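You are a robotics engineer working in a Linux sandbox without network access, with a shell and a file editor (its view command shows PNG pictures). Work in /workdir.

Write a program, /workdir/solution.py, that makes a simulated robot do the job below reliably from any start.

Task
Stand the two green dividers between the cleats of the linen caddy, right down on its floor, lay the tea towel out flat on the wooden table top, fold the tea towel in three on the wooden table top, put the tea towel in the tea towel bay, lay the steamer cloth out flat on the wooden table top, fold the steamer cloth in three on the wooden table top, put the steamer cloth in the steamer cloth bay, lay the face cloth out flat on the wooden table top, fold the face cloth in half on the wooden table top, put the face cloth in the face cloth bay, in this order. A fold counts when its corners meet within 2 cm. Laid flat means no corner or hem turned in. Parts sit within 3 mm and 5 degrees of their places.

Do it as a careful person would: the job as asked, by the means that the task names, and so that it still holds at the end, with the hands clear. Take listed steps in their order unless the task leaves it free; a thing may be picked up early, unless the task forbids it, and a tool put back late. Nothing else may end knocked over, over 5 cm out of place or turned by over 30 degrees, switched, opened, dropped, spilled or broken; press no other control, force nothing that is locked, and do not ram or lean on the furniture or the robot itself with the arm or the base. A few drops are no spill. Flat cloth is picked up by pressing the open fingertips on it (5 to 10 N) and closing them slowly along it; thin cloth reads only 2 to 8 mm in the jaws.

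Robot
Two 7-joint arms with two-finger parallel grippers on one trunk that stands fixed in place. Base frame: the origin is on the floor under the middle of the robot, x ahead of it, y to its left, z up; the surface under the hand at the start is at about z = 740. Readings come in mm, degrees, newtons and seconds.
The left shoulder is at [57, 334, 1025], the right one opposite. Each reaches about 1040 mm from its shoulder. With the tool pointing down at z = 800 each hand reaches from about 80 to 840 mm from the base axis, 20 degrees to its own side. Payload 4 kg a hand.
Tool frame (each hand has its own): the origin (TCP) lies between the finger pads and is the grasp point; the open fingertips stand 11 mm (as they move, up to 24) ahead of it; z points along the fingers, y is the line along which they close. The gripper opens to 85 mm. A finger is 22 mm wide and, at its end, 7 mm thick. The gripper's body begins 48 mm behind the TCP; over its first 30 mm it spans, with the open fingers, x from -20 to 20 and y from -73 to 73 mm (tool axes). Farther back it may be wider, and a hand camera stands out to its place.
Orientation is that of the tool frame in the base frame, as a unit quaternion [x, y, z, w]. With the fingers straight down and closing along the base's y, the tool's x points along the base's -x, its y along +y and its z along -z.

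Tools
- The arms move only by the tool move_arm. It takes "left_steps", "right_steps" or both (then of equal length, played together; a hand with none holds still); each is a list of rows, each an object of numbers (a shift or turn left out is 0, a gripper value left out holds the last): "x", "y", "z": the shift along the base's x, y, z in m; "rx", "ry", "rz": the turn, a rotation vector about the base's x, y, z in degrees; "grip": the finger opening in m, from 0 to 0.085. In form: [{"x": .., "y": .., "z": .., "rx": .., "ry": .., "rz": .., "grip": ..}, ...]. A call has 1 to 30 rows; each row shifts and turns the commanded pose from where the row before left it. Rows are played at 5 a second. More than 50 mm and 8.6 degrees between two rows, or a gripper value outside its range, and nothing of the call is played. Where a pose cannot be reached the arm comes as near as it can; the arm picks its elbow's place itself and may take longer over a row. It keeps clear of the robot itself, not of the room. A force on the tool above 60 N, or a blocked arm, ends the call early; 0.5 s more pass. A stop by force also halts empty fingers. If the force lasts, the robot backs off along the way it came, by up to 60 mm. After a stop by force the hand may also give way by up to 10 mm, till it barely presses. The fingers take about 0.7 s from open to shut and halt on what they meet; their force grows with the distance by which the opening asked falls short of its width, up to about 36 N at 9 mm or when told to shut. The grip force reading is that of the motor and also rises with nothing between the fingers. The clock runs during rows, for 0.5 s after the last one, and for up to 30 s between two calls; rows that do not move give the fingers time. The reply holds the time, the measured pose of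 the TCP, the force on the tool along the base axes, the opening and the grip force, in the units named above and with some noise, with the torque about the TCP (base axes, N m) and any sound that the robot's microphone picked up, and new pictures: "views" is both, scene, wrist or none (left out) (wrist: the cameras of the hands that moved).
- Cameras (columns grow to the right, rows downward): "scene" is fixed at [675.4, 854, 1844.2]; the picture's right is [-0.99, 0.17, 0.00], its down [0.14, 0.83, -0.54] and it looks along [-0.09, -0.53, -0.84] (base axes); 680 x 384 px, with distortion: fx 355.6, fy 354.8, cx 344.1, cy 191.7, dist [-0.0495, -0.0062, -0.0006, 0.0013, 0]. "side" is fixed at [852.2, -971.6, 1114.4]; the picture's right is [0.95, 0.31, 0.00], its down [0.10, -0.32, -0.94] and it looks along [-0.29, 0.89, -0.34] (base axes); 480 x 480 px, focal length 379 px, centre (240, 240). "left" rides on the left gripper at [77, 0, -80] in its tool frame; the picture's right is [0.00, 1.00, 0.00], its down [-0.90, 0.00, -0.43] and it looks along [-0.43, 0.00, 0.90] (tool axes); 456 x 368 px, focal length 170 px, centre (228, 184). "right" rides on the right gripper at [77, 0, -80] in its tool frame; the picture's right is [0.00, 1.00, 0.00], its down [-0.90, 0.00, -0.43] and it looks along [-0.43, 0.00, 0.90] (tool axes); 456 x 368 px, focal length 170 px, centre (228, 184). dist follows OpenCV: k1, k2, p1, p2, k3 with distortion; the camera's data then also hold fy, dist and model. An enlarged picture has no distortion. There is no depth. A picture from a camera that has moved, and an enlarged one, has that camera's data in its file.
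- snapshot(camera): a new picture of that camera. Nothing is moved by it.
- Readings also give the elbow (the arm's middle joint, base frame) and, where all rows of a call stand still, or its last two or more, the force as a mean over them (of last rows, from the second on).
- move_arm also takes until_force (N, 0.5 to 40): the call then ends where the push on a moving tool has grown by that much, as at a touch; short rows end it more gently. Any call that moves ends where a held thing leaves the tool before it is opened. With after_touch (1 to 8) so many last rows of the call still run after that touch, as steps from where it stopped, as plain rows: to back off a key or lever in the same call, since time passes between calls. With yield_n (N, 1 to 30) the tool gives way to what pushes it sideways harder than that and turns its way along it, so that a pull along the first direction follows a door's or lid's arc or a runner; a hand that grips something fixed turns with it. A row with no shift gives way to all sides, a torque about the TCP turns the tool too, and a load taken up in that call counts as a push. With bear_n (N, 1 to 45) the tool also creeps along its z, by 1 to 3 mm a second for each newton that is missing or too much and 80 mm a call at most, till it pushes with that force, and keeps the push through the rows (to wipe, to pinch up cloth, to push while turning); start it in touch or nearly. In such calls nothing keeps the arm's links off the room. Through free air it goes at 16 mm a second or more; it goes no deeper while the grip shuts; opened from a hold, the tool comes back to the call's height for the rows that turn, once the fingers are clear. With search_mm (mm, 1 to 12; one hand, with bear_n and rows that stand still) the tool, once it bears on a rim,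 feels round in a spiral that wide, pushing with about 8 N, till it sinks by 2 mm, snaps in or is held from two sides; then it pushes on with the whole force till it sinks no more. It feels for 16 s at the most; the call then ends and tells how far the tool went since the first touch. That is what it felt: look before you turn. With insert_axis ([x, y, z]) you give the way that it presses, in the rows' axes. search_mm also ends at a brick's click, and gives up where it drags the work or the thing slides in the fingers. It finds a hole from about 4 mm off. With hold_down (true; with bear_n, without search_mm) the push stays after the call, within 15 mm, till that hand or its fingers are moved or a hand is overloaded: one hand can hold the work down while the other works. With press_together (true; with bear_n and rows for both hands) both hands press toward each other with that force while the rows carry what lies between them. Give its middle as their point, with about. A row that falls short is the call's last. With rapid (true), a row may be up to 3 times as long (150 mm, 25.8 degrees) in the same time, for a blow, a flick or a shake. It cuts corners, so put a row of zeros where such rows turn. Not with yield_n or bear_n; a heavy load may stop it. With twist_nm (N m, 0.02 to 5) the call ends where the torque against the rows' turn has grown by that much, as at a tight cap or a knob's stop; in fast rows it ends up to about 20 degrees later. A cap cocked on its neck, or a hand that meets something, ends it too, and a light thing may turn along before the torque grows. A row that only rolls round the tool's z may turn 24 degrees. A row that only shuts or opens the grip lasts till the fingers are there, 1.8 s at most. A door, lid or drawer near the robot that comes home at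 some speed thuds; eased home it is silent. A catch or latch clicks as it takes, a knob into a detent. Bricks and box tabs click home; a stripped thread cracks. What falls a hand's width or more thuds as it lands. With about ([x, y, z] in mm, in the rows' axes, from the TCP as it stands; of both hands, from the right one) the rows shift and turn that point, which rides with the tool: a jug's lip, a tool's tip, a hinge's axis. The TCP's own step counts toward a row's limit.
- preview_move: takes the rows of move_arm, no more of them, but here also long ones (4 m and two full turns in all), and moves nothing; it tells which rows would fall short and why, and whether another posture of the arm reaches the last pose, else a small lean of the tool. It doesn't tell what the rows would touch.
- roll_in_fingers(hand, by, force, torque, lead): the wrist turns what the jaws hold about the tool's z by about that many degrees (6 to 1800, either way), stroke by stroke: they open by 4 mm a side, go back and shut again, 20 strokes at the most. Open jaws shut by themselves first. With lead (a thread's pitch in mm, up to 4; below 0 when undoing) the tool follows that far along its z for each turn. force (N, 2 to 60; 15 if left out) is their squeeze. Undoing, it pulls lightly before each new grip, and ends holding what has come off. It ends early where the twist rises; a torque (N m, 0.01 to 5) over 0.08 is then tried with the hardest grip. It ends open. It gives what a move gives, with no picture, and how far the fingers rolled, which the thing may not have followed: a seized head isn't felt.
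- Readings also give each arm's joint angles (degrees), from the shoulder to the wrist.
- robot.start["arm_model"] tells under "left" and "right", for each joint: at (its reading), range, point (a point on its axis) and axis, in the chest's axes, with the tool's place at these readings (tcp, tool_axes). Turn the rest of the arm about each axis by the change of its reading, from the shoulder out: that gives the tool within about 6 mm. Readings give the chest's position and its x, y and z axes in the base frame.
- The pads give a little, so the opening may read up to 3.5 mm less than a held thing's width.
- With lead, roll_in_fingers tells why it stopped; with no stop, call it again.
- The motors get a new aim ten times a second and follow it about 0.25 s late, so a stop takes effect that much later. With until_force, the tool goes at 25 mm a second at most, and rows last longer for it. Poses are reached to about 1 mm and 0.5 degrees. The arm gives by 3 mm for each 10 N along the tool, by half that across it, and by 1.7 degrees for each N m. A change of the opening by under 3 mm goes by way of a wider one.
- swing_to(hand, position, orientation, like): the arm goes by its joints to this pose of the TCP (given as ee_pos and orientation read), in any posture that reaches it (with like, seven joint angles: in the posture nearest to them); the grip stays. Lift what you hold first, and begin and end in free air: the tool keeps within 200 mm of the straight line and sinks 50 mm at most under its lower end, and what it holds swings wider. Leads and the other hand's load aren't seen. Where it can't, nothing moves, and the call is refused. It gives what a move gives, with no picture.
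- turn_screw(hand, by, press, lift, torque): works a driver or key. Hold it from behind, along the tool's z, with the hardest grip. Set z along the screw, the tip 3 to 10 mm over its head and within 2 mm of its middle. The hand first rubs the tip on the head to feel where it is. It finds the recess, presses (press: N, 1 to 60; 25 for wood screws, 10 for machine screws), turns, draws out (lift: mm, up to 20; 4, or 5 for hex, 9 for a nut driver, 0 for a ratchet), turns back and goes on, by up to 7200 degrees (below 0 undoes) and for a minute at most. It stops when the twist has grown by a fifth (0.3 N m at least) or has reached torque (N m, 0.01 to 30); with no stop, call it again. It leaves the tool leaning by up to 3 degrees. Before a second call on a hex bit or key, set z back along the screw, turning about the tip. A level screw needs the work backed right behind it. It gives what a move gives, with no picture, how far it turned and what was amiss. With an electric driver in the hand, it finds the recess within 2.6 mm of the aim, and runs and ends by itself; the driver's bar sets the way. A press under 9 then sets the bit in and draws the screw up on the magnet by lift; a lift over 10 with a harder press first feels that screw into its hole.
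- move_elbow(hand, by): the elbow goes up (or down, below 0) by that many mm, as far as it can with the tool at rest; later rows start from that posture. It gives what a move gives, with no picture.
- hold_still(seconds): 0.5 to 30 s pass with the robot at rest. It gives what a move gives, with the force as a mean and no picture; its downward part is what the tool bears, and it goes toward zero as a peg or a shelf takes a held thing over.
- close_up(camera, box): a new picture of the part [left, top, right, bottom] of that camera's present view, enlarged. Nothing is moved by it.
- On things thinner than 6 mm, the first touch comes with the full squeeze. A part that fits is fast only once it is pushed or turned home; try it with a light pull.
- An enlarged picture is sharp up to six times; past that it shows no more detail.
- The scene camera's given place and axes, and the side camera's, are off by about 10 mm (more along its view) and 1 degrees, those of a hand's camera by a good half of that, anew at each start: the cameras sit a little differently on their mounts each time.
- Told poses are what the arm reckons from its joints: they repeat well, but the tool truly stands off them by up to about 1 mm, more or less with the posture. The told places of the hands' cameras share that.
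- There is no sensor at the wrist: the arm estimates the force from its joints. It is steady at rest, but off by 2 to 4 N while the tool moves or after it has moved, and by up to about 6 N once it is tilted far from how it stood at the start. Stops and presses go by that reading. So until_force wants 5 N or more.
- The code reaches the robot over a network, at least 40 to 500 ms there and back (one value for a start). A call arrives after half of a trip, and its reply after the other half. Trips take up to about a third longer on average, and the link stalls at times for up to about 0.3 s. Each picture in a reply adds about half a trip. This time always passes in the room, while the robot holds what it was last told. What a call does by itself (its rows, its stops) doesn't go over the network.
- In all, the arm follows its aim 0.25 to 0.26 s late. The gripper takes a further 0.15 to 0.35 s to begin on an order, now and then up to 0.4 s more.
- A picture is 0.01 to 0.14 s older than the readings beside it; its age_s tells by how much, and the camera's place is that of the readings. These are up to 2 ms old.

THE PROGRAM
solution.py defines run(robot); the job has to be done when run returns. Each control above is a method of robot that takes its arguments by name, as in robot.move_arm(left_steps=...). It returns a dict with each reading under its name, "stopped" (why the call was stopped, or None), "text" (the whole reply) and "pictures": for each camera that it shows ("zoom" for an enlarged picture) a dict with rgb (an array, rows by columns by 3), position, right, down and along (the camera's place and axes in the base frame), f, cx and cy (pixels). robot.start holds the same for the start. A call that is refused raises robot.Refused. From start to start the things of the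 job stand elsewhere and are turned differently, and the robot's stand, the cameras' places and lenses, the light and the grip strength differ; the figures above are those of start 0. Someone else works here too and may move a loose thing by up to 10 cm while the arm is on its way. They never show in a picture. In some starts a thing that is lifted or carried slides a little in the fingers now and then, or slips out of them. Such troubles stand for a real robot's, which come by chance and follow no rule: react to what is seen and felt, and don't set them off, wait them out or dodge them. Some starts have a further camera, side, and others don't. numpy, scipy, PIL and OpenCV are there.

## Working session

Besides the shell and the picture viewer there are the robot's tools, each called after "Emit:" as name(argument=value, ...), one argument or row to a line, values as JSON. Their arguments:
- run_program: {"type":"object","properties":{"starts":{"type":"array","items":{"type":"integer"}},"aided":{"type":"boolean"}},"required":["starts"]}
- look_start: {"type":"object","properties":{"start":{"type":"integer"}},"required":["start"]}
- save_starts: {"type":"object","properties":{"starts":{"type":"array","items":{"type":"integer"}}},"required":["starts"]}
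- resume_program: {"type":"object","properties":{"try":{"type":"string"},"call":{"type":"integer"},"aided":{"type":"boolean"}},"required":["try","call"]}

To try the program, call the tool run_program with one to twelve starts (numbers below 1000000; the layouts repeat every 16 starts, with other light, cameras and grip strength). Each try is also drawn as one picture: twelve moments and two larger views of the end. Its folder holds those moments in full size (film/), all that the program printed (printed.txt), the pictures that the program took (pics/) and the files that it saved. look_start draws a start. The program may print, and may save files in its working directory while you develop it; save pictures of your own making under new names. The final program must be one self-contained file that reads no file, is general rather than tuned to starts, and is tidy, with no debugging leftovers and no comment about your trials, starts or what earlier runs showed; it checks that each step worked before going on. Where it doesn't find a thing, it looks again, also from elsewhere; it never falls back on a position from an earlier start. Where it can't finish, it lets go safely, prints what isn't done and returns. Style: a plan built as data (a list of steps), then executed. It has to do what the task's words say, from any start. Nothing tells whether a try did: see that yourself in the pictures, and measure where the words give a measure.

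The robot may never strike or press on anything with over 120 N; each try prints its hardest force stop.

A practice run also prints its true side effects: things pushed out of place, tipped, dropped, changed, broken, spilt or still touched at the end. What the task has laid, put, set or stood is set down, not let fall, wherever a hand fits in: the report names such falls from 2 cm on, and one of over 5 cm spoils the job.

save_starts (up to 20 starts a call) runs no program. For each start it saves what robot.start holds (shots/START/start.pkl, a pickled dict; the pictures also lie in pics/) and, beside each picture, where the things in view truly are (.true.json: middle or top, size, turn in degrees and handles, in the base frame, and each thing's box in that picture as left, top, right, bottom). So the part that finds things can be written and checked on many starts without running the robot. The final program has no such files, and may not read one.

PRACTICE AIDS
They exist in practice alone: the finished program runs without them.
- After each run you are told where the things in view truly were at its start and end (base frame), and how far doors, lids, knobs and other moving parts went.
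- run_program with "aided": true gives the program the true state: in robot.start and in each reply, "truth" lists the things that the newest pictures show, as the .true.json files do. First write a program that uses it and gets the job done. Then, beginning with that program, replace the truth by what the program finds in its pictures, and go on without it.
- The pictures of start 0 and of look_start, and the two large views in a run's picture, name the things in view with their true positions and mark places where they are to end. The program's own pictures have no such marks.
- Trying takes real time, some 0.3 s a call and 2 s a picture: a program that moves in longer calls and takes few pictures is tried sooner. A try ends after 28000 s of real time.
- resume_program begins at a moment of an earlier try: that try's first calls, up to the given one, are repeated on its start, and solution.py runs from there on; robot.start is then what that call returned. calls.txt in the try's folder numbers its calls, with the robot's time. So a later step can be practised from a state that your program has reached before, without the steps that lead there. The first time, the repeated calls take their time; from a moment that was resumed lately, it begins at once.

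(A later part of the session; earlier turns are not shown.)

```bash
cd /workdir && cat dev/p7_cloth.py
```

```text
# ---------------------------------------------------------------- laying out, folding and stowing

Lay = namedtuple("Lay", "centre held corners by_hem")
Fault = namedtuple("Fault", "depth xy inward corner")
AHEAD = np.array([1.0, 0.0])
STRAIGHT = 8.0
CORNER_DEPTH, CORNER_BITE = 14.0, Bite(32.0, 1.0, 36)
INSET = 42.0
OVERSHOOT, ARC = 0.0, ((0.2, 0.2), (0.4, 0.38), (0.6, 0.38), (0.85, 0.18), (0.97, 0.05), (1, 0))


def descent(end, way, hang, turn, span=None, floor=0.0, drag=30.0):
    """Stations that let a cloth hanging this long down while drawing it out along a way, the fingers stopping at end."""
    return [Station(end - way * (hang + drag) * back, floor + z, turn, span)
            for back, z in ((1, hang + 14), (0.9, hang - 10), (0.65, 0.66 * hang), (0.15, 0.13 * hang + 4), (0, 8))]


def ascent(middle, top):
    """Stations that lift a cloth from where it was pinched and bring it to the top station."""
    return [Station(middle, min(90, 0.5 * top.z)),
            Station(middle + 0.15 * (top.xy - middle), 0.8 * top.z, top.turn / 3),
            Station(middle + 0.6 * (top.xy - middle), top.z, top.turn * 2 / 3), top._replace(span=None)]


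def hang_routes(middle, body, lays):
    """Routes that lift a cloth whose body lies this way from the fingers and lay it by one of the (cost, end, way, hang) lays."""
    routes = []
    for cost, end, way, hang in lays:
        shortest = wrap(heading(-way) - heading(body))
        for turn in (shortest, shortest - math.copysign(360, shortest)):
            if abs(turn) < 215:
                down = descent(end, way, hang, turn)
                routes.append((cost + 0.1 * abs(turn), ascent(middle, down[0]) + down))
    return routes


def misses_at(bench, tip):
    return sum(length(xy - tip.xy) < 60 for xy in bench.misses)


def cornerness(bench, cloth, shape):
    """For each tip of the outline, how likely it is a corner that the fingers can get, and whether it ends a known diagonal."""
    lay = bench.last_lay.get(cloth)
    likely = np.array([0.65 * math.exp(-((tip.angle - 88) / 17) ** 2) for tip in shape.tips])
    places, diagonal_ends = np.array([tip.xy for tip in shape.tips]), []
    if lay and length(shape.centre - lay.centre) < 130:
        distances = np.linalg.norm(places[:, None] - lay.held, axis=-1)
        if distances.min(0).max() < 50:
            trailing = distances.sum(1).argmax()
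            likely[trailing] = 0.7 + likely[trailing] / 2
            for k, corner in zip(distances.argmin(0), lay.corners):
                likely[k] = max(likely[k], 0.9 * corner)
            if not lay.by_hem:
                diagonal_ends = places[[*distances.argmin(0), trailing][:2]]
    on_diagonal = [any(length(xy - end) < 45 for end in diagonal_ends) for xy in places]
    return likely * [0.6 ** max(misses_at(bench, tip) - 1, 0) for tip in shape.tips], on_diagonal


def corner_holds(bench, cloth, tips):
    """The holds and the bite that raise a ridge across these tips; deeper ones where the fingers have come up empty."""
    extra = 2 * (cloth.thickness - 2) + 8 * min(max(misses_at(bench, tip) for tip in tips), 3)
    bite = CORNER_BITE._replace(opening=CORNER_BITE.opening + extra)
    return [Hold(tip.xy + tip.inward * (CORNER_DEPTH + bite.opening), tip.inward) for tip in tips], bite


def hem_candidates(shape, cloth, likely, on_diagonal):
    """Pairs of tips that may be the ends of one hem, as (score, first, second), the best first."""
    pairs = []
    for (i, a), (j, b) in itertools.permutations(enumerate(shape.tips), 2):
        chord, run = length(b.xy - a.xy), (b.index - a.index) % len(shape.outline)
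        if 125 < chord < cloth.length + 10 and run < 1.7 * chord and max(likely[i], likely[j]) > 0.55:
            bulge = np.abs((shape.stretch_of(a.index, a.index + run) - a.xy) @ across(unit(b.xy - a.xy))).max()
            straight = math.exp(-(bulge / (0.12 * chord)) ** 2)
            whole = max(weight * math.exp(-((chord - side + 6) / 16) ** 2) for side, weight in ((cloth.width, 1), (cloth.length, 0.5)))
            reach = min(chord / cloth.width, 1) - 0.5 * (chord > cloth.width + 10)
            opposite = any(on_diagonal) and on_diagonal[i] == on_diagonal[j]
            pairs.append((likely[i] + likely[j] + 0.5 * straight + 0.5 * whole * (0.4 + 0.6 * straight) + 0.7 * reach - 0.8 * opposite, i, j))
    return sorted(pairs, reverse=True)


def lay_down(bench, cloth, grip, stations, hang, corners, by_hem):
    """Draw the hanging cloth out along the stations, undo the pinch, and note where the held tips are."""
    grip.carry(stations, 200)
    end, way = stations[-1], unit(stations[-1].xy - stations[-2].xy)
    held = np.array([tips_of(bench.arms.aim[hand])[:2] - INSET * turned(f.inward, end.turn) for hand, f in grip.fingers.items()])
    grip.unpinch(cloth, end.turn)
    bench.last_lay[cloth] = Lay(end.xy - way * (hang / 2 - 20), held, corners, by_hem)
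    bench.places[cloth] = bench.last_lay[cloth].centre


def hang_by_tip(bench, cloth, shape, lays, turn_over=False):
    """Lift the cloth by its likeliest corner and draw it out on the table; its lowest point, a corner, trails."""
    likely, _ = cornerness(bench, cloth, shape)
    best = (-math.inf, None, 0.0)
    for k in np.argsort(-likely):
        score = 150 * likely[k] + 0.2 * length(shape.tips[k].xy - shape.centre)
        if score > best[0]:
            (hold,), bite = corner_holds(bench, cloth, [shape.tips[k]])
            routes = [(cost + abs(skew) / 2, route) for skew in (0, 40, -40)
                      for cost, route in hang_routes(hold.xy, turned(hold.inward, skew + 180 * turn_over), lays)]
            grip = choose_grip(bench, shape, [hold], bite, routes)
            if grip and score - grip.cost > best[0]:
                best = (score - grip.cost, grip, likely[k])
    _, grip, corner = best
    if grip is None:
        raise Trouble("no tip of the %s is in reach" % cloth.name)
    grip.take(cloth, shape, 45)
    grip.carry(grip.route[:4], 250)
    lay_down(bench, cloth, grip, grip.route[4:], diagonal(cloth), [corner > 0.7 and not turn_over], False)


def diagonal(cloth):
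    """How far the cloth hangs below fingers that hold one corner."""
    return math.hypot(cloth.length, cloth.width) - INSET


def hang_by_hem(bench, cloth, shape):
    """Lift the cloth by two tips of one hem, draw that taut and lay the cloth out; False if no such hem is in reach."""
    likely, on_diagonal = cornerness(bench, cloth, shape)
    area, hang = work_area(bench), cloth.length - 0.7 * INSET
    lays = [(0, area.point((INSET + 12 - area.size[0] / 2, 0)), -AHEAD, hang), (10, area.point((hang + 10 - area.size[0] / 2, 0)), AHEAD, hang)]
    best = (-math.inf, None, ())
    for score, i, j in hem_candidates(shape, cloth, likely, on_diagonal)[:6]:
        if score > max(best[0], 1.9):
            holds, bite = corner_holds(bench, cloth, [shape.tips[i], shape.tips[j]])
            routes = hang_routes((holds[0].xy + holds[1].xy) / 2, across(unit(holds[1].xy - holds[0].xy)), lays)
            grip = choose_grip(bench, shape, holds, bite, routes)
            if grip and score - grip.cost / 300 > best[0]:
                best = (score - grip.cost / 300, grip, (i, j))
    _, grip, pair = best
    if grip is None:
        return False
    grip.take(cloth, shape, 35)
    grip.carry(grip.route[:4], 250)
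    span = grip.stretch(grip.route[3], cloth.length - 25)
    aside = np.array([0.0, max(span + 2 * INSET - area.size[1], 0) / 2])
    down = [station._replace(xy=station.xy + aside, span=span) for station in grip.route[4:]]
    whole = min(abs(span + 1.4 * INSET - side) for side in (cloth.width, cloth.length)) < 20
    lay_down(bench, cloth, grip, down if grip.paths(down) else grip.route[4:], hang, [whole or likely[k] > 0.7 for k in pair], span < cloth.length - 35)
    return True


def turned_in(shape):
    """Where the outline falls short of its frame, the deepest place first."""
    faults = []
    for k, corner in enumerate(shape.frame):
        way, back = (unit(shape.frame[(k + step) % 4] - corner) for step in (1, -1))
        inward = unit(way + back)
        faults.append(Fault(((shape.outline - corner) @ inward).min(), corner, inward, True))
        side = corner + np.outer(np.arange(35, shape.sides[k] - 35, 5), way)
        if len(side):
            depths = -shape.depth(side)
            faults.append(Fault(depths.max(), side[depths.argmax()], across(way), False))
    return sorted(faults, key=lambda fault: -fault.depth)


def is_spread(shape, cloth, leeway):
    return np.abs(shape.size_errors(cloth.length, cloth.width)).max() < leeway and shape.area > (1 - leeway / 200) * cloth.length * cloth.width


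def is_flat(shape, cloth):
    return is_spread(shape, cloth, 12) and turned_in(shape)[0].depth < STRAIGHT


def stroke_out(bench, cloth, shape, fault):
    """Pin the cloth with one finger and stroke what is turned up outward with the other."""
    hold = Hold(fault.xy + fault.inward * (2 * fault.depth + 20), fault.inward)
    grip = choose_grip(bench, shape, [hold], Bite(min(2 * fault.depth + 26, 84.0), -1.5, 20), [(0, [Station(hold.xy, 50)])])
    if grip:
        grip.hover(0.0)
        grip.stroke(np.linspace(0, grip.bite.opening, round(grip.bite.opening / 6)), 1 + cloth.thickness, 6)
        bench.arms.go({hand: bench.within_reach(hand, raised(bench.arms.aim[hand], 60)) for hand in grip.fingers})
    return bool(grip)


def pinch_out(bench, cloth, shape, fault):
    """Pinch a ridge into a curled corner, which straightens it, and draw that flat again."""
    hold, bite = Hold(fault.xy + 47 * fault.inward, fault.inward), Bite(38.0, 0.0, 12, crosswise=True)
    grip = fault.corner and fault.depth < 18 and choose_grip(bench, shape, [hold], bite, [(0, [Station(hold.xy, 50)])])
    if grip:
        grip.take(cloth, shape, 15)
        grip.unpinch(cloth, 0.0)
    return bool(grip)


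def mend(bench, cloth, shape, tried):
    """Work on the worst fault of a cloth that is spread out, in a way not yet tried there in vain; False if there is none."""
    fault = turned_in(shape)[0]
    if is_spread(shape, cloth, 20) and STRAIGHT <= fault.depth < 32 and len(tried) < 6:
        for remedy in (pinch_out, stroke_out):
            if not any(used is remedy and length(fault.xy - old.xy) < 45 and fault.depth > old.depth - 3 for used, old in tried):
                tried.append((remedy, fault))
                if remedy(bench, cloth, shape, fault):
                    return True
    return False


def lane(bench, cloth):
    """The lay that draws a cloth out along the work area by one tip."""
    area = work_area(bench)
    return 0, area.point((diagonal(cloth) + 15 - area.size[0] / 2, 0)), AHEAD, diagonal(cloth)


def take_out(bench, cloth):
    """Lift a cloth that lies badly in its bay back onto the table."""
    shape, bay = cloth_in_bay(bench, cloth), bay_of(bench, cloth)
    if shape is None:
        return
    spots = bay.point([(aside * (cloth.bay_width / 2 - 35), along) for aside in (-1, 0, 1) for along in range(-90, 91, 10)])
    spot, way = spots[np.argmax(shape.depth(spots))], across(bearing(bay.angle))
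    hold = Hold(spot + 22 * way, way, CADDY_FLOOR)
    down = descent(*lane(bench, cloth)[1:], 0.0)
    grip = choose_grip(bench, shape, [hold], Bite(44.0, 0.0, 0), [(0, [Station(spot, down[0].z)] + down)])
    if grip is None:
        raise Trouble("the %s is out of reach in the caddy" % cloth.name)
    bench.doubted = shape.centre
    grip.take(cloth, shape, 20)
    grip.carry(grip.route, 200)
    grip.let_go()


def make_room(bench, cloth):
    """Have this cloth on the table, and move the others out of the work area, each to the freest lane."""
    area = work_area(bench)
    for _ in range(5):
        plan = overview(bench, bench.caddy.point((40, 560)), 500)
        shapes = {c: shape for c in CLOTHS[CLOTHS.index(cloth):] if (shape := cloth_on_table(bench, plan, c))}
        bench.places.update({c: shape.centre for c, shape in shapes.items()})
        in_the_way = [c for c in shapes if c is not cloth and area.holds(plan.places(shapes[c].mask), 20).sum() * plan.cell ** 2 > 800]
        if not in_the_way:
            return None if cloth in shapes else take_out(bench, cloth)
        other, lays = in_the_way[0], []
        taken = sum(shape.mask for c, shape in shapes.items() if c is not other)
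        for y in np.arange(bench.high[1] - 110, area.centre[1] + 270, -30):
            end = np.array([bench.low[0] + 70 + diagonal(other), y])
            track = end - np.array([(0, 0), (0.7, 0.36), (1, 0), (0.7, -0.36)]) * diagonal(other)
            lays.append(((taken * plan.inside(track)).sum() * plan.cell ** 2 / 100, end, AHEAD, diagonal(other)))
        hang_by_tip(bench, other, find_cloth(bench, other), sorted(lays, key=lambda lay: lay[0])[:2])
    raise Trouble("there is no room on the table")


def lay_flat(bench, cloth):
    """Hang and draw out the cloth, by one tip or by a hem, and mend it, till it lies flat where it can be folded."""
    make_room(bench, cloth)
    tried, hems = [], 0
    for _ in range(24):
        shape = find_cloth(bench, cloth)
        if is_flat(shape, cloth) and folding_grip(bench, cloth, shape):
            return
        if not mend(bench, cloth, shape, tried):
            tried, hems = [], hems + 1
            if hems > 4 or not hang_by_hem(bench, cloth, shape):
                hang_by_tip(bench, cloth, shape, [lane(bench, cloth)], turn_over=hems > 4 and is_spread(shape, cloth, 20))
                hems = 0
    raise Trouble("the %s would not lie flat" % cloth.name)


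def folding_grip(bench, cloth, shape):
    """The easiest grip that folds a flat cloth so that it can then be stowed, with the way it draws; None if there is none."""
    bite, grips = Bite(28.0 + 2 * cloth.thickness, 0.0, 0), []
    for k in range(4):
        a, b, c, d = np.roll(shape.frame, -k, 0)
        way, run = unit(c + d - a - b), length(c + d - a - b) / 2
        if run > cloth.length - 30:
            inset, ridge = 14 * unit(b - a), bite.opening / 2
            holds = [Hold(start + (end - start) / cloth.layers + side * inset + ridge * way, way) for start, end, side in ((a, d, 1), (b, c, -1))]
            middle = (holds[0].xy + holds[1].xy) / 2
            if cloth.layers == 3:
                travel = (c + d) / 2 + (OVERSHOOT - ridge) * way - middle
                route = [Station(middle + share * travel, 8 + rise * length(travel))
                         for share, rise in ARC]
            else:
                route = [Station(middle - ridge * way, run / 4)] + descent(middle + way * (run / 2 - 2 * ridge), way, run / 2 - ridge, 0.0, floor=cloth.thickness)
            grip = choose_grip(bench, shape, holds, bite, [(20 * (1 + way[0]), route)])
            later = grip and stowing_grip(bench, cloth, shape, c, d)
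            if later:
                grips.append((grip.cost + later.cost, k, grip, way))
    return min(grips)[2:] if grips else None


def fold(bench, cloth):
    """Pinch a crease across the cloth and draw it over: from a third to the far hem, or from the middle till both halves trail."""
    shape = find_cloth(bench, cloth)
    choice = is_flat(shape, cloth) and folding_grip(bench, cloth, shape)
    if not choice:
        raise Undone("the %s no longer lies flat within reach" % cloth.name)
    grip, way = choice
    grip.take(cloth, shape, 8)
    grip.carry(grip.route, 120)
    grip.let_go(14 * way)
    bench.creases[cloth], bench.places[cloth] = way, grip.route[-1].xy - way * cloth.length / cloth.layers / 2
    if not is_folded(find_cloth(bench, cloth), cloth):
        raise Undone("the corners of the %s do not meet" % cloth.name)


def is_folded(shape, cloth):
    width = cloth.length / cloth.layers
    errors = shape.size_errors(cloth.width, width)
    return -25 < errors.min() and errors.max() < 20 and shape.area < (cloth.width + 12) * (width + 18)


def stowing_grip(bench, cloth, shape, a, b):
    """The grip that takes a folded cloth by its creased edge, which runs counterclockwise from a to b, into its bay."""
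    along, width, bay = unit(b - a), cloth.length / cloth.layers, bay_of(bench, cloth)
    holds = [Hold(corner + side * 25 * along + 32 * across(along), across(along)) for corner, side in ((a, 1), (b, -1))]
    middle, routes = (holds[0].xy + holds[1].xy) / 2, []
    for side in (-1, 1):
        way = side * bearing(bay.angle)
        turn = wrap(heading(-way) - heading(across(along)))
        down = descent(bay.centre + way * (width / 2 - 20), way, width - 22, turn, floor=CADDY_FLOOR, drag=-8)
        high = CADDY_FLOOR + DIVIDER_HEIGHT + width + 15
        up = [Station(middle + across(along) * width * share, z, turn * turning) for share, z, turning in ((0.15, 0.5 * width, 0), (0.35, high, 0), (0.35, high, 0.5))]
        routes.append((0.3 * abs(turn), up + [down[0]._replace(z=high)] + down))
    return choose_grip(bench, shape, holds, Bite(40.0, 4.0, 0), routes)


def stow(bench, cloth):
    """Pinch all layers at the creased edge, carry the cloth hanging and lay it into its bay."""
    bench.search_caddy(SEATED_DIVIDERS)
    shape = find_cloth(bench, cloth)
    crease = np.argmax((shape.frame + np.roll(shape.frame, -1, 0)) @ bench.creases[cloth])
    grips = (stowing_grip(bench, cloth, shape, *np.roll(shape.frame, -k, 0)[:2]) for k in (crease, crease + 2))
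    grip = is_folded(shape, cloth) and next(filter(None, grips), None)
    if not grip:
        raise Undone("the %s no longer lies folded within reach" % cloth.name)
    grip.take(cloth, shape, 22)
    grip.carry(grip.route[:4], 150)
    grip.carry(grip.route[4:], 80)
    grip.let_go(3 * unit(grip.route[-1].xy - grip.route[-2].xy))
    shape = cloth_in_bay(bench, cloth)
    if not (shape and is_folded(shape, cloth) and bay_of(bench, cloth).holds(shape.outline, 6).all()):
        raise Undone("the %s does not lie folded in its bay" % cloth.name)
```

```bash
cd /workdir && cat dev/p8_plan.py dev/dbg.py dev/r2.py dev/rs.py dev/v1.py dev/lk.sh; ls runs | tail -40
```

```text
# ---------------------------------------------------------------- the plan

Step = namedtuple("Step", "words action subject tries")

PLAN = [
    Step("find the table and the caddy", Bench.survey, (), 3),
    Step("stand a divider between the far cleats", seat_divider, ("far",), 8),
    Step("stand a divider between the near cleats", seat_divider, ("near",), 8),
    Step("lay the tea towel out flat", lay_flat, (TEA_TOWEL,), 14),
    Step("fold the tea towel in three", fold, (TEA_TOWEL,), 6),
    Step("put the tea towel in its bay", stow, (TEA_TOWEL,), 6),
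    Step("lay the steamer cloth out flat", lay_flat, (STEAMER_CLOTH,), 14),
    Step("fold the steamer cloth in three", fold, (STEAMER_CLOTH,), 6),
    Step("put the steamer cloth in its bay", stow, (STEAMER_CLOTH,), 6),
    Step("lay the face cloth out flat", lay_flat, (FACE_CLOTH,), 14),
    Step("fold the face cloth in half", fold, (FACE_CLOTH,), 6),
    Step("put the face cloth in its bay", stow, (FACE_CLOTH,), 6),
]


def run(robot):
    bench, failures, index = Bench(robot), Counter(), 0
    while index < len(PLAN) and failures[index] < PLAN[index].tries:
        step = PLAN[index]
        try:
            step.action(bench, *step.subject)
            index += 1
        except (Trouble, robot.Refused) as trouble:
            print("%s: %s" % (step.words, trouble))
            failures[index] += 1
            bench.free_hands()
            if isinstance(trouble, Undone):
                index = [other.subject for other in PLAN].index(step.subject)
    bench.free_hands()
    for step in PLAN[index:]:
        print("not done:", step.words)

# ---- development helpers
import time, pickle, json
import os, builtins
_LOG = open('log.txt', 'w', buffering=1)
def print(*a, **k): builtins.print(*a, **k, file=_LOG)
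def say(*a): builtins.print(*a); print(*a)
class Spy:
    def __init__(s, robot, verbose=True):
        s._r = robot; s.start = robot.start; s.Refused = robot.Refused; s.truth = {}; s.n = 0; s.verbose = verbose; s.t0 = time.time(); s.clock = 0
        s._take(robot.start)
    def _take(s, r):
        seen = {}
        for t in r.get('truth', []) or []: seen.setdefault(t['name'], []).append(t)
        s.truth.update(seen)
        s.clock = r.get('clock', s.clock)
    def __getattr__(s, name):
        f = getattr(s._r, name)
        def call(**kw):
            s.n += 1
            r = f(**kw); s._take(r)
            if s.verbose and 'clock' in r:
                hands = [h for h in HANDS if h + '_steps' in kw or kw.get('hand') == h]
                o = {k: v for k, v in kw.items() if k in ('until_force', 'bear_n', 'rapid')}
                n = max([len(kw.get(h + '_steps', [])) for h in HANDS])
                print('  #%d t=%.1f real=%.0f %s %d %s' % (s.n, r['clock'], time.time() - s.t0, name, n, o or ''), ' | '.join('%s %s F%s o%.1f/%.0f j%s' % (h[0].upper(), r[h + '_ee_pos'], r[h + '_force'], r[h + '_opening'], r[h + '_finger_force'], np.round(r[h + '_joint angles']).astype(int).tolist()) for h in hands))
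                if r['stopped']: print('     STOP', r['stopped'][:110])
                for l in r['text'].split('\n'):
                    if 'reach' in l or 'sound' in l or 'clear' in l or 'heard' in l: print('     !', l[:200])
            return r
        return call
    def corners(s, name, show=True):
        t = s.truth[name][0]
        if show: print('  TRUTH', name, np.array(t['own_corners']).astype(int).tolist(), t['lies_open'], t['top_z'])
        return np.array(t['own_corners'])
    def zoom(s, cam, P, half):
        c = s.start['pictures'].get(cam) if 'pictures' in s.start else None
        if c is None or c.get('rgb') is None:
            if not hasattr(s, '_cams'): s._cams = {}
            if cam not in s._cams: s._cams[cam] = s.snapshot(camera=cam)['pictures'][cam]
            c = s._cams[cam]
        d = np.array(P) - c['position']; z = d @ c['along']
        u = c['cx'] + c['f'] * (d @ c['right']) / z; v = c['cy'] + c['f'] * (d @ c['down']) / z
        H, W = c['rgb'].shape[:2]; hv = c['f'] * half / z; hu = hv * W / H
        box = [int(max(0, u - hu)), int(max(0, v - hv)), int(min(W, u + hu)), int(min(H, v + hv))]
        return s.close_up(camera=cam, box=box)
def V(*a): return np.array(a, float)


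import traceback
DATA = []; T_END = 1150; STATE = dict(step='', variant=None)
def truth_line(robot, name):
    if name not in robot.truth: return ''
    t = robot.truth[name][0]; c = np.array(t['own_corners'])
    return '%s open %.2f top %d sides %s' % (c.astype(int).tolist(), t['lies_open'], t['top_z'], [round(length(c[k] - c[k - 1])) for k in range(4)])
def record(bench, cloth, s, hand):
    DATA.append(dict(name=cloth.name, pic=s.plan.view.picture, mount=bench.mount[hand], truth=bench.robot.truth.get(cloth.name, [None])[0], low=s.plan.low, high=s.plan.low + np.array(s.mask.shape) * 0.8, z=s.plan.z - cloth.thickness,
                     table=(bench.low, bench.high), caddy=tuple(bench.caddy), lay=bench.last_lay.get(cloth) and tuple(bench.last_lay[cloth]), n=bench.robot.n, acts=[], step=STATE['step'], variant=STATE['variant'], bay=hand == 'right'))
    STATE['variant'] = None
    pickle.dump(DATA, open('looks.pkl', 'wb'))
    print('LOOK', len(DATA) - 1, STATE['step'], cloth.name, 'area %.2f' % (s.area / cloth.length / cloth.width), 'sides', np.round(s.sides), 'fault', round(turned_in(s)[0][0]), truth_line(bench.robot, cloth.name))
class Enough(BaseException): pass
_find = find_cloth
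def find_cloth(bench, cloth):
    if bench.robot.clock > T_END: raise Enough()
    s = _find(bench, cloth); record(bench, cloth, s, 'left'); return s
_inbay = cloth_in_bay
def cloth_in_bay(bench, cloth):
    s = _inbay(bench, cloth)
    if s: record(bench, cloth, s, 'right')
    return s
_stroke = Grip.stroke
def stroke(self, openings, height, force):
    kind = 'take' if openings[0] > 0 else 'out' if self.bite.tilt < 0 else 'unpinch'
    print('STROKE', kind, [(h, np.round(f.hold.xy).tolist(), round(f.yaw), round(math.degrees(math.acos(min(1, -self.touches[h].pose.rot.apply(UP)[2]))))) for h, f in self.fingers.items()], 'turn', round(self.route[-1].turn), 'end', np.round(self.route[-1].xy), 'cost', round(self.cost))
    _stroke(self, openings, height, force)
    if kind == 'unpinch': return
    if DATA: DATA[-1]['acts'].append(([(h, f.hold.xy, f.inward) for h, f in self.fingers.items()], self.bite.opening, [self.arms.opening(h) for h in self.fingers])); DATA[-1]['bite'] = tuple(self.bite) + (CORNER_DEPTH,); DATA[-1]['op'] = STATE.get('op'); pickle.dump(DATA, open('looks.pkl', 'wb'))
    print('OPEN', STATE.get('op'), [self.arms.opening(h) for h in self.fingers], STATE.get('pinch', ''))
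Grip.stroke = stroke
def tagged(name):
    f = globals()[name]
    def g(*a, **k):
        STATE['op'] = name + ('_over' if k.get('turn_over') else ''); return f(*a, **k)
    g.__name__ = name; globals()[name] = g
for _n in 'hang_by_tip hang_by_hem stroke_out pinch_out take_out'.split(): tagged(_n)
_stretch = Grip.stretch
def stretch(self, station, most):
    a = self.span(); s = _stretch(self, station, most); print('SPAN', round(a), round(s)); return s
Grip.stretch = stretch
K = int(os.getcwd().split('start')[-1]) if 'start' in os.getcwd() else 0
def logged(step):
    def action(bench, *a):
        STATE['step'] = STATE['op'] = step.action.__name__
        try: step.action(bench, *a)
        except Trouble as e: print('TROUBLE', type(e).__name__, round(bench.robot.clock), step.words, e); STATE['trail'] = STATE.get('trail', '') + '!'; raise
        print('DONE', round(bench.robot.clock), step.words); STATE['trail'] = STATE.get('trail', '') + dict(survey='s', seat_divider='d', lay_flat='L', fold='F', stow='P')[step.action.__name__]
    return step._replace(action=action)
PLAN = [logged(s) for s in PLAN]
_run = run
def run(robot):
    try: _run(Spy(robot))
    except Enough: pass
    except Exception as e:
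        print(traceback.format_exc()); say('FAIL', repr(e)[:200])
    say(STATE.get('trail'))
def resumed(robot, run, look):
    k = int(run.split('/')[1])
    class R:
        def __getattr__(s, n): return getattr(robot, n)
    r = R(); st = pickle.load(open('/workdir/shots/%d/start.pkl' % (k % 16), 'rb'))
    r.start = dict({a: st[a] for a in ('arm_model', 'chest position')}, **robot.start)
    spy = Spy(r); b = Bench(spy)
    D = pickle.load(open('/workdir/runs/%s_start%s/looks.pkl' % tuple(run.split('/')), 'rb')); d = D[look]
    b.mount['left'] = [e for e in D if not e['bay']][0]['mount']
    if any(e['bay'] for e in D): b.mount['right'] = [e for e in D if e['bay']][0]['mount']
    (b.low, b.high), b.caddy, b.z = d['table'], Box(*d['caddy']), d['z']
    cloth = [c for c in CLOTHS if c.name == d['name']][0]
    b.places[cloth] = (d['low'] + d['high']) / 2
    return b, cloth
def guarded(f):
    def run(robot):
        try: f(robot)
        except Enough: pass
        except Exception as e: print(traceback.format_exc()); say('FAIL', repr(e)[:200])
    return run
T_END = 900
PINCHES = itertools.islice(itertools.cycle([(28., 38., 0.5, 7.), (28., 38., 0.0, 7.), (33., 42., 0.25, 9.), (26., 30., 0.25, 9.)]), K % 4, None)
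_find2 = find_cloth
def find_cloth(bench, cloth):
    global CORNER_DEPTH, CORNER_BITE, INSET
    v = STATE['pinch'] = next(PINCHES)
    CORNER_DEPTH, CORNER_BITE, INSET = v[0], Bite(v[1], 0.0, 24, True, v[2], v[3]), v[0] + v[1] * (0.25 + v[2] / 2)
    return _find2(bench, cloth)
ROUND = ((0.08, 0.2), (0.25, 0.38), (0.5, 0.45), (0.75, 0.38), (0.92, 0.2), (1, 0))
OVERSHOOT, ARC = [(16., ARC), (10., ROUND), (18., ROUND)][K % 3]
#!/bin/sh
grep -E "^(LOOK|VARIANT|TROUBLE|DONE|SPAN|OPEN|NOTE)" /workdir/runs/$1_start$2/log.txt | sed -e 's/lay_flat //; s/ sides \[[0-9, ]*\]$//; s/, /,/g; s/ towel//; s/ cloth//' | cut -c1-${W:-170}
017_start10
017_start11
017_start2
017_start3
017_start4
017_start5
017_start6
017_start7
017_start8
017_start9
018_start16
018_start17
018_start18
018_start19
018_start20
018_start21
018_start22
018_start23
018_start28
018_start29
018_start30
018_start31
019_start21
020_start18
021_start18
022_start18
023_start16
023_start17
023_start18
023_start19
023_start20
023_start21
023_start22
023_start24
023_start25
023_start28
023_start30
023_start31
024_start18
025_start18
```

```bash
cd /workdir && cat dev/p2_view.py; sed -n 1,75p runs/023_start19/log.txt | cut -c1-190
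```

```text
# ---------------------------------------------------------------- pictures

HAND_OUTLINE = [(0.0, 0.66), (0.42, 0.66), (0.28, 0.42), (0.26, 0.12), (0.56, 0.12), (0.92, 0.42), (1.6, 0.62), (1.6, 1.3), (0.0, 1.3)]

WOOD, PINE, GREEN, BLUE, PINK, GREY = range(6)
COLOURS = np.array([(0.29, -0.24, 0.0), (0.13, -0.42, 0.10), (-0.33, -0.30, -0.08),
                    (-0.28, 0.25, 0.0), (0.38, 0.09, 0.08), (0.01, -0.01, 0.14)], np.float32)


def disc(radius):
    return cv2.getStructuringElement(cv2.MORPH_ELLIPSE, (2 * round(radius) + 1,) * 2)


def morph(mask, operation, radius):
    return cv2.morphologyEx(mask.astype(np.uint8), operation, disc(radius)) > 0


def blobs(mask):
    """The connected parts of a mask, largest first."""
    _, labels, stats, _ = cv2.connectedComponentsWithStats(mask.astype(np.uint8))
    return (labels == 1 + k for k in np.argsort(-stats[1:, cv2.CC_STAT_AREA]))


def nearest(values, centres):
    return np.argmin([((values - centre) ** 2).sum(-1) for centre in centres], 0)


class Box(namedtuple("Box", "centre angle size")):
    """A rectangle on the table; its first size runs along the heading angle."""

    def point(self, local):
        along = bearing(self.angle)
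        return self.centre + np.asarray(local, float) @ [along, across(along)]

    def local(self, xy):
        along = bearing(self.angle)
        return (xy - self.centre) @ np.transpose([along, across(along)])

    def holds(self, xy, margin=0.0):
        return np.all(np.abs(self.local(xy)) < np.array(self.size) / 2 + margin, axis=-1)

    def corners(self, margin=0.0):
        return self.point(np.array([(-1, -1), (1, -1), (1, 1), (-1, 1)]) * (np.array(self.size) / 2 + margin))


class View:
    """One picture with the geometry of its hand camera; mount is the correction of the camera's told place."""

    def __init__(self, picture, mount, opening=85.0):
        self.picture, self.opening = picture, opening
        told = Rotation.from_matrix(np.transpose([picture[k] for k in ("right", "down", "along")]))
        self.axes = (told * Rotation.from_rotvec(mount[3:], degrees=True)).as_matrix()
        self.eye = picture["position"] + told.apply(mount[:3])
        self.focal = picture["f"]
        self.centre = np.array([picture["cx"], picture["cy"]]) - 0.5

    def pixels(self, points):
        local = (np.asarray(points, float) - self.eye) @ self.axes
        return local[..., :2] / np.maximum(local[..., 2:], 1.0) * self.focal + self.centre

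    def on_level(self, pixels, z):
        slopes = (np.asarray(pixels, float) - self.centre) / self.focal
        rays = np.concatenate([slopes, np.ones_like(slopes[..., :1])], -1) @ self.axes.T
        return (self.eye + rays * (z - self.eye[2]) / rays[..., 2:])[..., :2]

    def clear_part(self):
        """The pixels that the hand's own fingers do not cover."""
        clear = np.ones(self.picture["rgb"].shape[:2], np.uint8)
        outline = np.array(HAND_OUTLINE if self.opening > 80 else [(0.0, 0.08), (0.56, 0.08), *HAND_OUTLINE[5:]])
        for side in (1, -1):
            cv2.fillPoly(clear, [np.int32(outline * (side, 1) * self.focal + self.centre)], 0)
        return cv2.erode(clear, disc(1), borderValue=0)


class Plan:
    """A view redrawn as a map of one level: rows run along x, columns along y."""

    def __init__(self, view, low, high, z, cell=1.0):
        self.view, self.low, self.z, self.cell = view, np.array(low, float), z, cell
        xs, ys = (np.arange(a, b, cell) for a, b in zip(low, high))
        grid = np.stack(np.broadcast_arrays(xs[:, None], ys[None, :], z), -1)
        where = view.pixels(grid).astype(np.float32)
        self.rgb = cv2.remap(view.picture["rgb"], where, None, cv2.INTER_CUBIC)
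        self.seen = cv2.remap(view.clear_part(), where, None, cv2.INTER_NEAREST) > 0

    def xy(self, cells):
        """Base-frame places of (column, row) cells."""
        return self.low + np.asarray(cells, float)[..., ::-1] * self.cell

    def cells(self, xy):
        return ((np.asarray(xy, float) - self.low) / self.cell)[..., ::-1]

    def places(self, mask):
        return self.xy(np.argwhere(mask)[:, ::-1])

    def inside(self, polygon):
        return cv2.fillPoly(np.zeros(self.seen.shape, np.uint8), [np.int32(np.round(self.cells(polygon)))], 1) > 0

    def sample(self, image, xy):
        return cv2.remap(image.astype(np.float32), self.cells(xy).astype(np.float32), None, cv2.INTER_LINEAR)

    @cached_property
    def classes(self):
        """The nearest of COLOURS for each cell, -1 where unseen; the colours adapt to the light of this picture."""
        logs = np.log(cv2.GaussianBlur(self.rgb.astype(np.float32), (0, 0), 0.8) + 4)
        colour = np.stack([logs[..., 0] - logs[..., 1], logs[..., 2] - logs[..., 1], 0.25 * (logs.mean(-1) - 4.6)], -1)
        sample, centres = colour[self.seen][::17], COLOURS.copy()
        for _ in range(3):
            labels = nearest(sample, centres)
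            for k in range(len(centres)):
                if (labels == k).sum() * self.cell ** 2 > 300:
                    centres[k] = COLOURS[k] + np.clip(np.median(sample[labels == k], 0) - COLOURS[k], -0.09, 0.09)
        return np.where(self.seen, nearest(colour, centres), -1)

    def fit(self, image, box, patches, reaches):
        """Shift and turn a box until its patches (middle, size) frame bright parts of the image; also tells the share that fits."""
        points, normals = [], []
        for (middle, size), axis, side in itertools.product(patches, (0, 1), (-1, 1)):
            normal = side * np.eye(2)[axis]
            for share in np.linspace(-0.35, 0.35, 9):
                points.append(middle + (normal / 2 + share * np.eye(2)[1 - axis]) * size)
                normals.append(normal)
        points, normals = np.array(points), np.array(normals)
        terms = np.c_[normals, np.radians(points[:, 0] * normals[:, 1] - points[:, 1] * normals[:, 0]), np.abs(normals)]
        for reach in reaches:
            steps = np.arange(-reach, reach + 0.1, 0.5)
            profiles = self.sample(cv2.GaussianBlur(image.astype(np.float32), (0, 0), 1.0), box.point(points[:, None] + steps[:, None] * normals[:, None]))
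            fall = -np.gradient(profiles, axis=1)
            weights = np.maximum(fall - 0.6 * fall.max(1, keepdims=True), 0) + 1e-9
            offsets = weights @ steps / weights.sum(1)
            result = least_squares(lambda change: terms @ change - offsets, np.zeros(5), loss="soft_l1", f_scale=0.5)
            box = box._replace(centre=box.point(result.x[:2]), angle=box.angle + result.x[2])
        return box, float(np.mean(np.abs(result.fun) < 1.2) * (np.abs(result.x[3:]).max() < 4.5))

    def grain(self):
        grey = np.log(self.rgb.astype(np.float32).sum(-1) + 30)
        return cv2.GaussianBlur(grey, (0, 0), 1.0) - cv2.GaussianBlur(grey, (0, 0), 5.0)


def grain_matches(one, other, surface, search):
    """Places in two plans of equal extent at which the same patch of wood grain shows."""
    half = 20
    grains = [p.grain() for p in (one, other)]
    bare = [cv2.erode(np.uint8(morph(np.isin(p.classes, surface), cv2.MORPH_CLOSE, 2)), np.ones((2 * half + 15,) * 2), borderValue=0) for p in (one, other)]
    room = half + search
    pairs = []
    for r, c in itertools.product(*(range(room, n - room, half) for n in one.seen.shape)):
        if bare[0][r, c] and bare[1][r, c]:
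            fit = cv2.matchTemplate(grains[1][r - room:r + room, c - room:c + room], grains[0][r - half:r + half, c - half:c + half], cv2.TM_CCOEFF_NORMED)
            _, best, _, (u, v) = cv2.minMaxLoc(fit)
            if best > 0.5 and 0 < u < 2 * search and 0 < v < 2 * search:
                peak = [(a - b) / (2 * (a + b - 2 * best) - 1e-9) for a, b in (fit[v, [u - 1, u + 1]], fit[[v - 1, v + 1], u])]
                pairs.append([(c, r), (c + u - search + peak[0], r + v - search + peak[1])])
    return one.xy(np.reshape(pairs, (-1, 2, 2)) - 0.5)


def camera_mount(pictures, low, high, z, surface):
    """The correction of a hand camera's place that makes the table look the same in all these pictures."""
    mount = np.zeros(6)
    for search in (22, 4):
        plans = [Plan(View(p, mount), low, high, z, 1.3) for p in pictures]
        links = []
        for pair in itertools.combinations(range(len(plans)), 2):
            places = grain_matches(plans[pair[0]], plans[pair[1]], surface, search)
            links.append([(k, plans[k].view.pixels(np.insert(places[:, side], 2, z, 1))) for side, k in enumerate(pair)])

        def misfit(trial):
            views = [View(p, trial) for p in pictures]
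            gaps = [views[i].on_level(a, z) - views[j].on_level(b, z) for (i, a), (j, b) in links]
            return np.r_[np.concatenate(gaps).ravel(), trial / (6, 6, 6, 0.7, 0.7, 0.7)]

        for scale in (5.0, 1.0):
            mount = least_squares(misfit, mount, loss="cauchy", f_scale=scale, x_scale=(6, 6, 6, 1, 1, 1)).x
    if (np.abs(misfit(mount)) < 1).sum() < 120:
        raise Trouble("too little of the table shows to true the hand camera on it")
    return mount
  #1 t=7.5 real=15 swing_to 0  L [520.0, 400.3, 1129.5] F[-0.1, 1.0, -1.2] o85.2/0 j[-12, 8, -2, 86, -3, 69, 12]
  #2 t=16.1 real=28 swing_to 0  R [520.0, -250.3, 1130.5] F[-0.1, 0.6, -1.1] o85.2/0 j[11, 8, -1, 85, 4, 70, -13]
  #5 t=19.6 real=36 move_arm 12  L [609.2, 392.6, 972.6] F[0.2, 0.8, 1.2] o85.2/0 j[9, 34, 13, 76, 8, 67, -76] | R [588.6, -247.2, 971.7] F[0.0, -0.6, -0.9] o85.2/0 j[-9, 32, -15, 80, -7, 64
  #8 t=23.1 real=43 move_arm 12  L [475.6, 385.1, 934.6] F[1.1, 0.8, -0.2] o85.2/0 j[-34, 11, -26, 125, 2, 20, 8] | R [456.9, -255.4, 934.9] F[1.7, 0.5, 0.3] o85.2/0 j[38, 8, 26, 129, 7, 20,
  #11 t=26.4 real=49 move_arm 12  L [659.6, 375.5, 953.0] F[-1.1, 0.4, 0.1] o85.2/0 j[-30, 50, -42, 60, 17, 76, 72] | R [639.1, -262.8, 952.3] F[-1.6, 0.6, -0.7] o85.2/0 j[33, 45, 40, 67, -1
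  #14 t=28.8 real=55 move_arm 7  L [637.3, 339.8, 786.2] F[-0.6, 1.1, -0.6] o0.0/20 j[-17, 56, -31, 76, 31, 57, 55]
  #15 t=30.8 real=59 move_arm 11 {'until_force': 7} L [637.5, 339.6, 764.0] F[-0.6, 1.2, 0.6] o0.0/19 j[-16, 58, -30, 76, 31, 54, 55]
     STOP stopped in row 7 (left hand): the force on the tool changed by as much as was asked; the commanded pose now li
  #16 t=32.2 real=62 move_arm 4  L [638.1, 340.6, 936.3] F[-1.1, -0.4, -0.2] o0.0/20 j[-17, 46, -34, 65, 25, 76, 61]
DONE 32 find the table and the caddy
  #17 t=38.9 real=75 move_arm 22  R [582.4, -319.2, 990.3] F[0.9, 1.6, -0.9] o85.2/0 j[-9, 32, -8, 74, -4, 74, 93]
  #20 t=43.1 real=83 move_arm 14  R [579.4, 39.8, 1064.7] F[1.0, -0.1, -0.6] o85.2/0 j[43, 41, 12, 45, -2, 85, -35]
  #22 t=45.1 real=88 move_arm 6  R [469.7, 76.1, 951.3] F[0.0, 0.3, -0.5] o85.2/0 j[62, 40, 22, 70, -2, 70, -76]
  #25 t=47.4 real=93 move_arm 4  R [476.9, 72.1, 820.1] F[0.8, 0.3, -0.2] o26.0/0 j[51, 49, 14, 75, -12, 58, -66]
  #26 t=48.4 real=95 move_arm 2  R [477.1, 71.6, 816.1] F[0.2, 0.5, -0.1] o26.0/0 j[51, 49, 14, 75, -13, 57, -66]
  #28 t=50.3 real=98 move_arm 6 {'until_force': 7} R [476.7, 71.1, 787.6] F[1.5, -0.1, 0.4] o26.0/0 j[51, 52, 13, 77, -13, 53, -65]
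  #29 t=51.3 real=101 move_arm 2  R [476.8, 71.1, 788.0] F[0.9, 0.0, 0.4] o26.0/0 j[51, 51, 13, 77, -13, 53, -65]
  #30 t=52.9 real=105 move_arm 2  R [475.9, 71.6, 788.0] F[0.4, -0.7, -0.9] o12.1/32 j[51, 51, 14, 77, -13, 53, -66]
  #31 t=56.1 real=112 move_arm 13  R [641.3, -261.9, 844.4] F[0.2, -0.6, -1.2] o12.1/33 j[26, 40, 27, 98, -26, 28, -77]
  #32 t=57.1 real=114 move_arm 2  R [641.0, -261.2, 843.8] F[1.1, -0.2, -1.3] o12.1/33 j[26, 40, 27, 98, -26, 28, -77]
  #33 t=59.9 real=120 move_arm 11 {'until_force': 14} R [636.8, -259.2, 826.1] F[4.6, -0.5, 2.4] o12.1/33 j[24, 40, 23, 100, -29, 24, -74]
  #34 t=61.7 real=124 move_arm 6 {'until_force': 14} R [651.3, -259.3, 816.7] F[1.1, -1.0, 0.1] o12.1/32 j[20, 53, 26, 71, -24, 62, -82]
  #35 t=64.1 real=130 move_arm 7 {'until_force': 14} R [651.9, -259.2, 796.6] F[-0.4, -1.5, 1.7] o12.1/32 j[19, 54, 26, 71, -24, 60, -81]
     STOP stopped in row 7 (right hand): the force on the tool changed by as much as was asked; the commanded pose now l
  #36 t=66.3 real=135 move_arm 8  R [654.5, -261.1, 850.4] F[0.4, -0.3, -2.7] o12.1/33 j[19, 50, 27, 69, -23, 66, -82]
  #37 t=69.2 real=140 move_arm 11  R [476.0, 72.9, 812.2] F[-0.1, -0.1, -1.8] o12.1/33 j[50, 49, 12, 76, -11, 56, -67]
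  #38 t=71.3 real=145 move_arm 6 {'until_force': 9} R [477.3, 71.3, 790.8] F[0.6, 0.5, -0.3] o12.1/33 j[50, 51, 12, 76, -11, 54, -66]
     STOP stopped in row 6 (right hand): the force on the tool changed by as much as was asked; the commanded pose now l
  #39 t=73.1 real=148 move_arm 3  R [476.5, 71.4, 861.1] F[1.2, -0.4, -1.2] o30.1/0 j[50, 46, 13, 73, -10, 63, -67]
TROUBLE Trouble 73 stand a divider between the far cleats the divider did not go down between the cleats
stand a divider between the far cleats: the divider did not go down between the cleats
  #40 t=77.3 real=154 move_arm 18  R [586.0, -325.9, 990.0] F[1.3, -0.5, -0.4] o85.2/0 j[-15, 34, -19, 73, 3, 75, 88]
  #43 t=81.3 real=162 move_arm 14  R [577.8, 40.4, 1065.8] F[0.6, -1.3, -0.7] o85.2/0 j[40, 41, 3, 45, 5, 86, -38]
  #45 t=83.3 real=166 move_arm 6  R [470.1, 74.1, 950.8] F[0.8, -0.1, 0.0] o85.2/0 j[57, 39, 11, 70, 5, 69, -81]
  #48 t=85.6 real=171 move_arm 4  R [477.4, 70.8, 819.4] F[0.7, -0.5, -0.2] o25.7/0 j[46, 49, 5, 75, -5, 57, -71]
  #49 t=86.6 real=173 move_arm 2  R [476.8, 71.1, 816.5] F[0.5, -1.5, -0.7] o25.7/0 j[47, 49, 5, 75, -4, 57, -72]
  #51 t=88.5 real=177 move_arm 6 {'until_force': 7} R [476.5, 70.3, 787.7] F[0.2, -0.1, 1.2] o25.7/0 j[46, 51, 5, 76, -5, 53, -71]
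  #52 t=89.5 real=179 move_arm 2  R [476.7, 71.8, 788.2] F[0.3, 0.0, 0.1] o25.7/0 j[46, 51, 5, 77, -5, 52, -71]
  #53 t=90.5 real=180 move_arm 2  R [476.9, 70.8, 788.3] F[0.1, 0.4, -0.1] o25.7/0 j[46, 51, 5, 76, -5, 53, -71]
  #54 t=92.1 real=183 move_arm 2  R [476.8, 70.8, 788.3] F[0.5, 0.5, 0.0] o12.1/33 j[46, 51, 5, 76, -5, 53, -71]
  #55 t=95.5 real=190 move_arm 13  R [638.6, -261.7, 843.9] F[0.5, -0.5, -0.6] o12.1/33 j[23, 39, 20, 98, -17, 27, -84]
  #56 t=96.5 real=192 move_arm 2  R [638.6, -261.3, 844.1] F[0.3, -1.0, -1.0] o12.1/32 j[23, 39, 20, 98, -17, 27, -84]
  #57 t=99.5 real=198 move_arm 12 {'until_force': 14} R [636.2, -258.7, 828.3] F[1.3, -1.9, 6.6] o12.1/33 j[20, 39, 17, 100, -19, 22, -83]
  #58 t=101.3 real=202 move_arm 6 {'until_force': 14} R [649.1, -258.3, 814.9] F[3.3, -1.1, 0.6] o12.1/33 j[16, 52, 19, 71, -17, 60, -85]
  #59 t=103.4 real=207 move_arm 6 {'until_force': 14} R [649.6, -257.8, 797.9] F[0.5, -0.6, 1.8] o12.1/32 j[17, 53, 19, 72, -17, 58, -86]
     STOP stopped in row 6 (right hand): the force on the tool changed by as much as was asked; the commanded pose now l
  #60 t=105.6 real=212 move_arm 8  R [652.9, -261.5, 850.1] F[0.3, -0.6, -2.2] o12.1/33 j[16, 49, 19, 69, -17, 65, -86]
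  #61 t=108.6 real=217 move_arm 11  R [476.0, 71.4, 811.7] F[-0.2, -0.1, -1.4] o12.1/32 j[47, 49, 5, 75, -5, 56, -71]
  #62 t=110.7 real=222 move_arm 6 {'until_force': 9} R [476.9, 71.5, 791.9] F[0.5, 0.3, 0.7] o12.1/33 j[47, 51, 6, 76, -5, 53, -71]
     STOP stopped in row 6 (right hand): the force on the tool changed by as much as was asked; the commanded pose now l
  #63 t=112.2 real=225 move_arm 3  R [476.3, 71.0, 862.2] F[1.7, -0.2, -0.1] o30.4/0 j[47, 46, 6, 72, -5, 62, -71]
TROUBLE Trouble 112 stand a divider between the far cleats the divider did not go down between the cleats
stand a divider between the far cleats: the divider did not go down between the cleats
  #64 t=116.4 real=232 move_arm 18  R [585.5, -325.1, 990.2] F[0.9, 0.6, -1.0] o84.9/0 j[-19, 35, -27, 73, 7, 75, 84]
  #67 t=120.4 real=239 move_arm 14  R [573.3, 43.9, 1065.4] F[0.5, -0.6, -1.3] o84.9/0 j[39, 40, -2, 46, 9, 85, -40]
  #69 t=122.4 real=243 move_arm 6  R [471.8, 76.3, 950.5] F[0.6, 0.1, 0.3] o85.2/0 j[54, 40, 6, 68, 9, 71, -83]
  #72 t=124.7 real=249 move_arm 4  R [478.4, 70.8, 820.1] F[0.6, -0.7, 0.2] o26.0/0 j[44, 49, 0, 75, 0, 57, -74]
  #73 t=125.7 real=250 move_arm 2  R [477.0, 70.8, 815.6] F[0.6, -0.1, -0.3] o26.0/0 j[44, 49, 0, 75, 0, 56, -74]
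  #75 t=127.6 real=254 move_arm 6 {'until_force': 7} R [476.7, 70.9, 788.5] F[1.3, 0.1, 1.7] o26.0/0 j[44, 51, 0, 76, 0, 53, -74]
  #76 t=128.6 real=256 move_arm 2  R [477.7, 71.4, 787.9] F[1.1, 0.5, 0.8] o26.0/0 j[44, 51, 1, 76, 0, 53, -75]
  #77 t=130.0 real=259 move_arm 2  R [477.5, 71.2, 788.0] F[0.8, -0.6, 0.9] o12.1/33 j[44, 51, 1, 76, 0, 52, -75]
  #78 t=133.4 real=266 move_arm 13  R [636.1, -258.2, 843.8] F[0.2, 0.1, -0.8] o12.1/32 j[21, 38, 17, 98, -11, 26, -90]
  #79 t=134.3 real=268 move_arm 2  R [636.3, -258.1, 844.3] F[-0.1, 0.1, -1.1] o12.1/33 j[20, 38, 16, 98, -11, 26, -90]
  #80 t=137.3 real=274 move_arm 12 {'until_force': 14} R [633.9, -255.2, 824.3] F[4.7, -0.1, -0.8] o12.1/32 j[17, 39, 13, 100, -13, 21, -88]
  #81 t=139.2 real=278 move_arm 6 {'until_force': 14} R [646.7, -255.5, 818.1] F[0.1, -1.0, 0.0] o12.1/33 j[13, 51, 12, 71, -10, 59, -90]
  #82 t=141.1 real=282 move_arm 7 {'until_force': 14} R [647.7, -255.1, 793.7] F[-5.2, 0.5, 5.2] o12.1/33 j[13, 53, 12, 72, -11, 57, -90]
  #83 t=143.2 real=285 move_arm 3  R [648.2, -255.8, 861.2] F[0.2, 0.2, -0.4] o30.1/0 j[13, 48, 12, 69, -10, 65, -90]
  #84 t=148.6 real=293 move_arm 24  R [581.7, -321.6, 989.7] F[0.5, 0.4, -0.3] o85.2/0 j[-24, 36, -36, 73, 13, 75, 80]
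DONE 149 stand a divider between the far cleats
  #86 t=150.3 real=297 move_arm 4  R [579.1, -319.6, 990.7] F[1.9, 0.2, -0.6] o85.2/0 j[-24, 36, -37, 74, 13, 75, 80]
  #89 t=154.3 real=305 move_arm 14  R [572.9, 45.4, 1066.0] F[-0.4, -0.8, -0.4] o85.2/0 j[36, 41, -10, 45, 14, 86, -43]
  #91 t=156.3 real=309 move_arm 6  R [509.1, -40.8, 950.9] F[1.1, 0.2, 0.5] o85.2/0 j[29, 29, -12, 88, 16, 54, -46]
  #94 t=158.6 real=314 move_arm 4  R [515.1, -39.3, 819.5] F[0.4, -0.4, 0.1] o26.4/0 j[25, 45, -13, 84, 12, 52, -39]
  #95 t=159.6 real=316 move_arm 2  R [515.3, -40.2, 816.4] F[0.4, -0.9, 1.7] o26.4/0 j[25, 46, -13, 84, 12, 52, -39]
  #97 t=161.5 real=320 move_arm 6 {'until_force': 7} R [514.6, -39.7, 788.0] F[0.4, -1.1, 1.3] o26.4/0 j[25, 48, -12, 85, 12, 48, -40]
```

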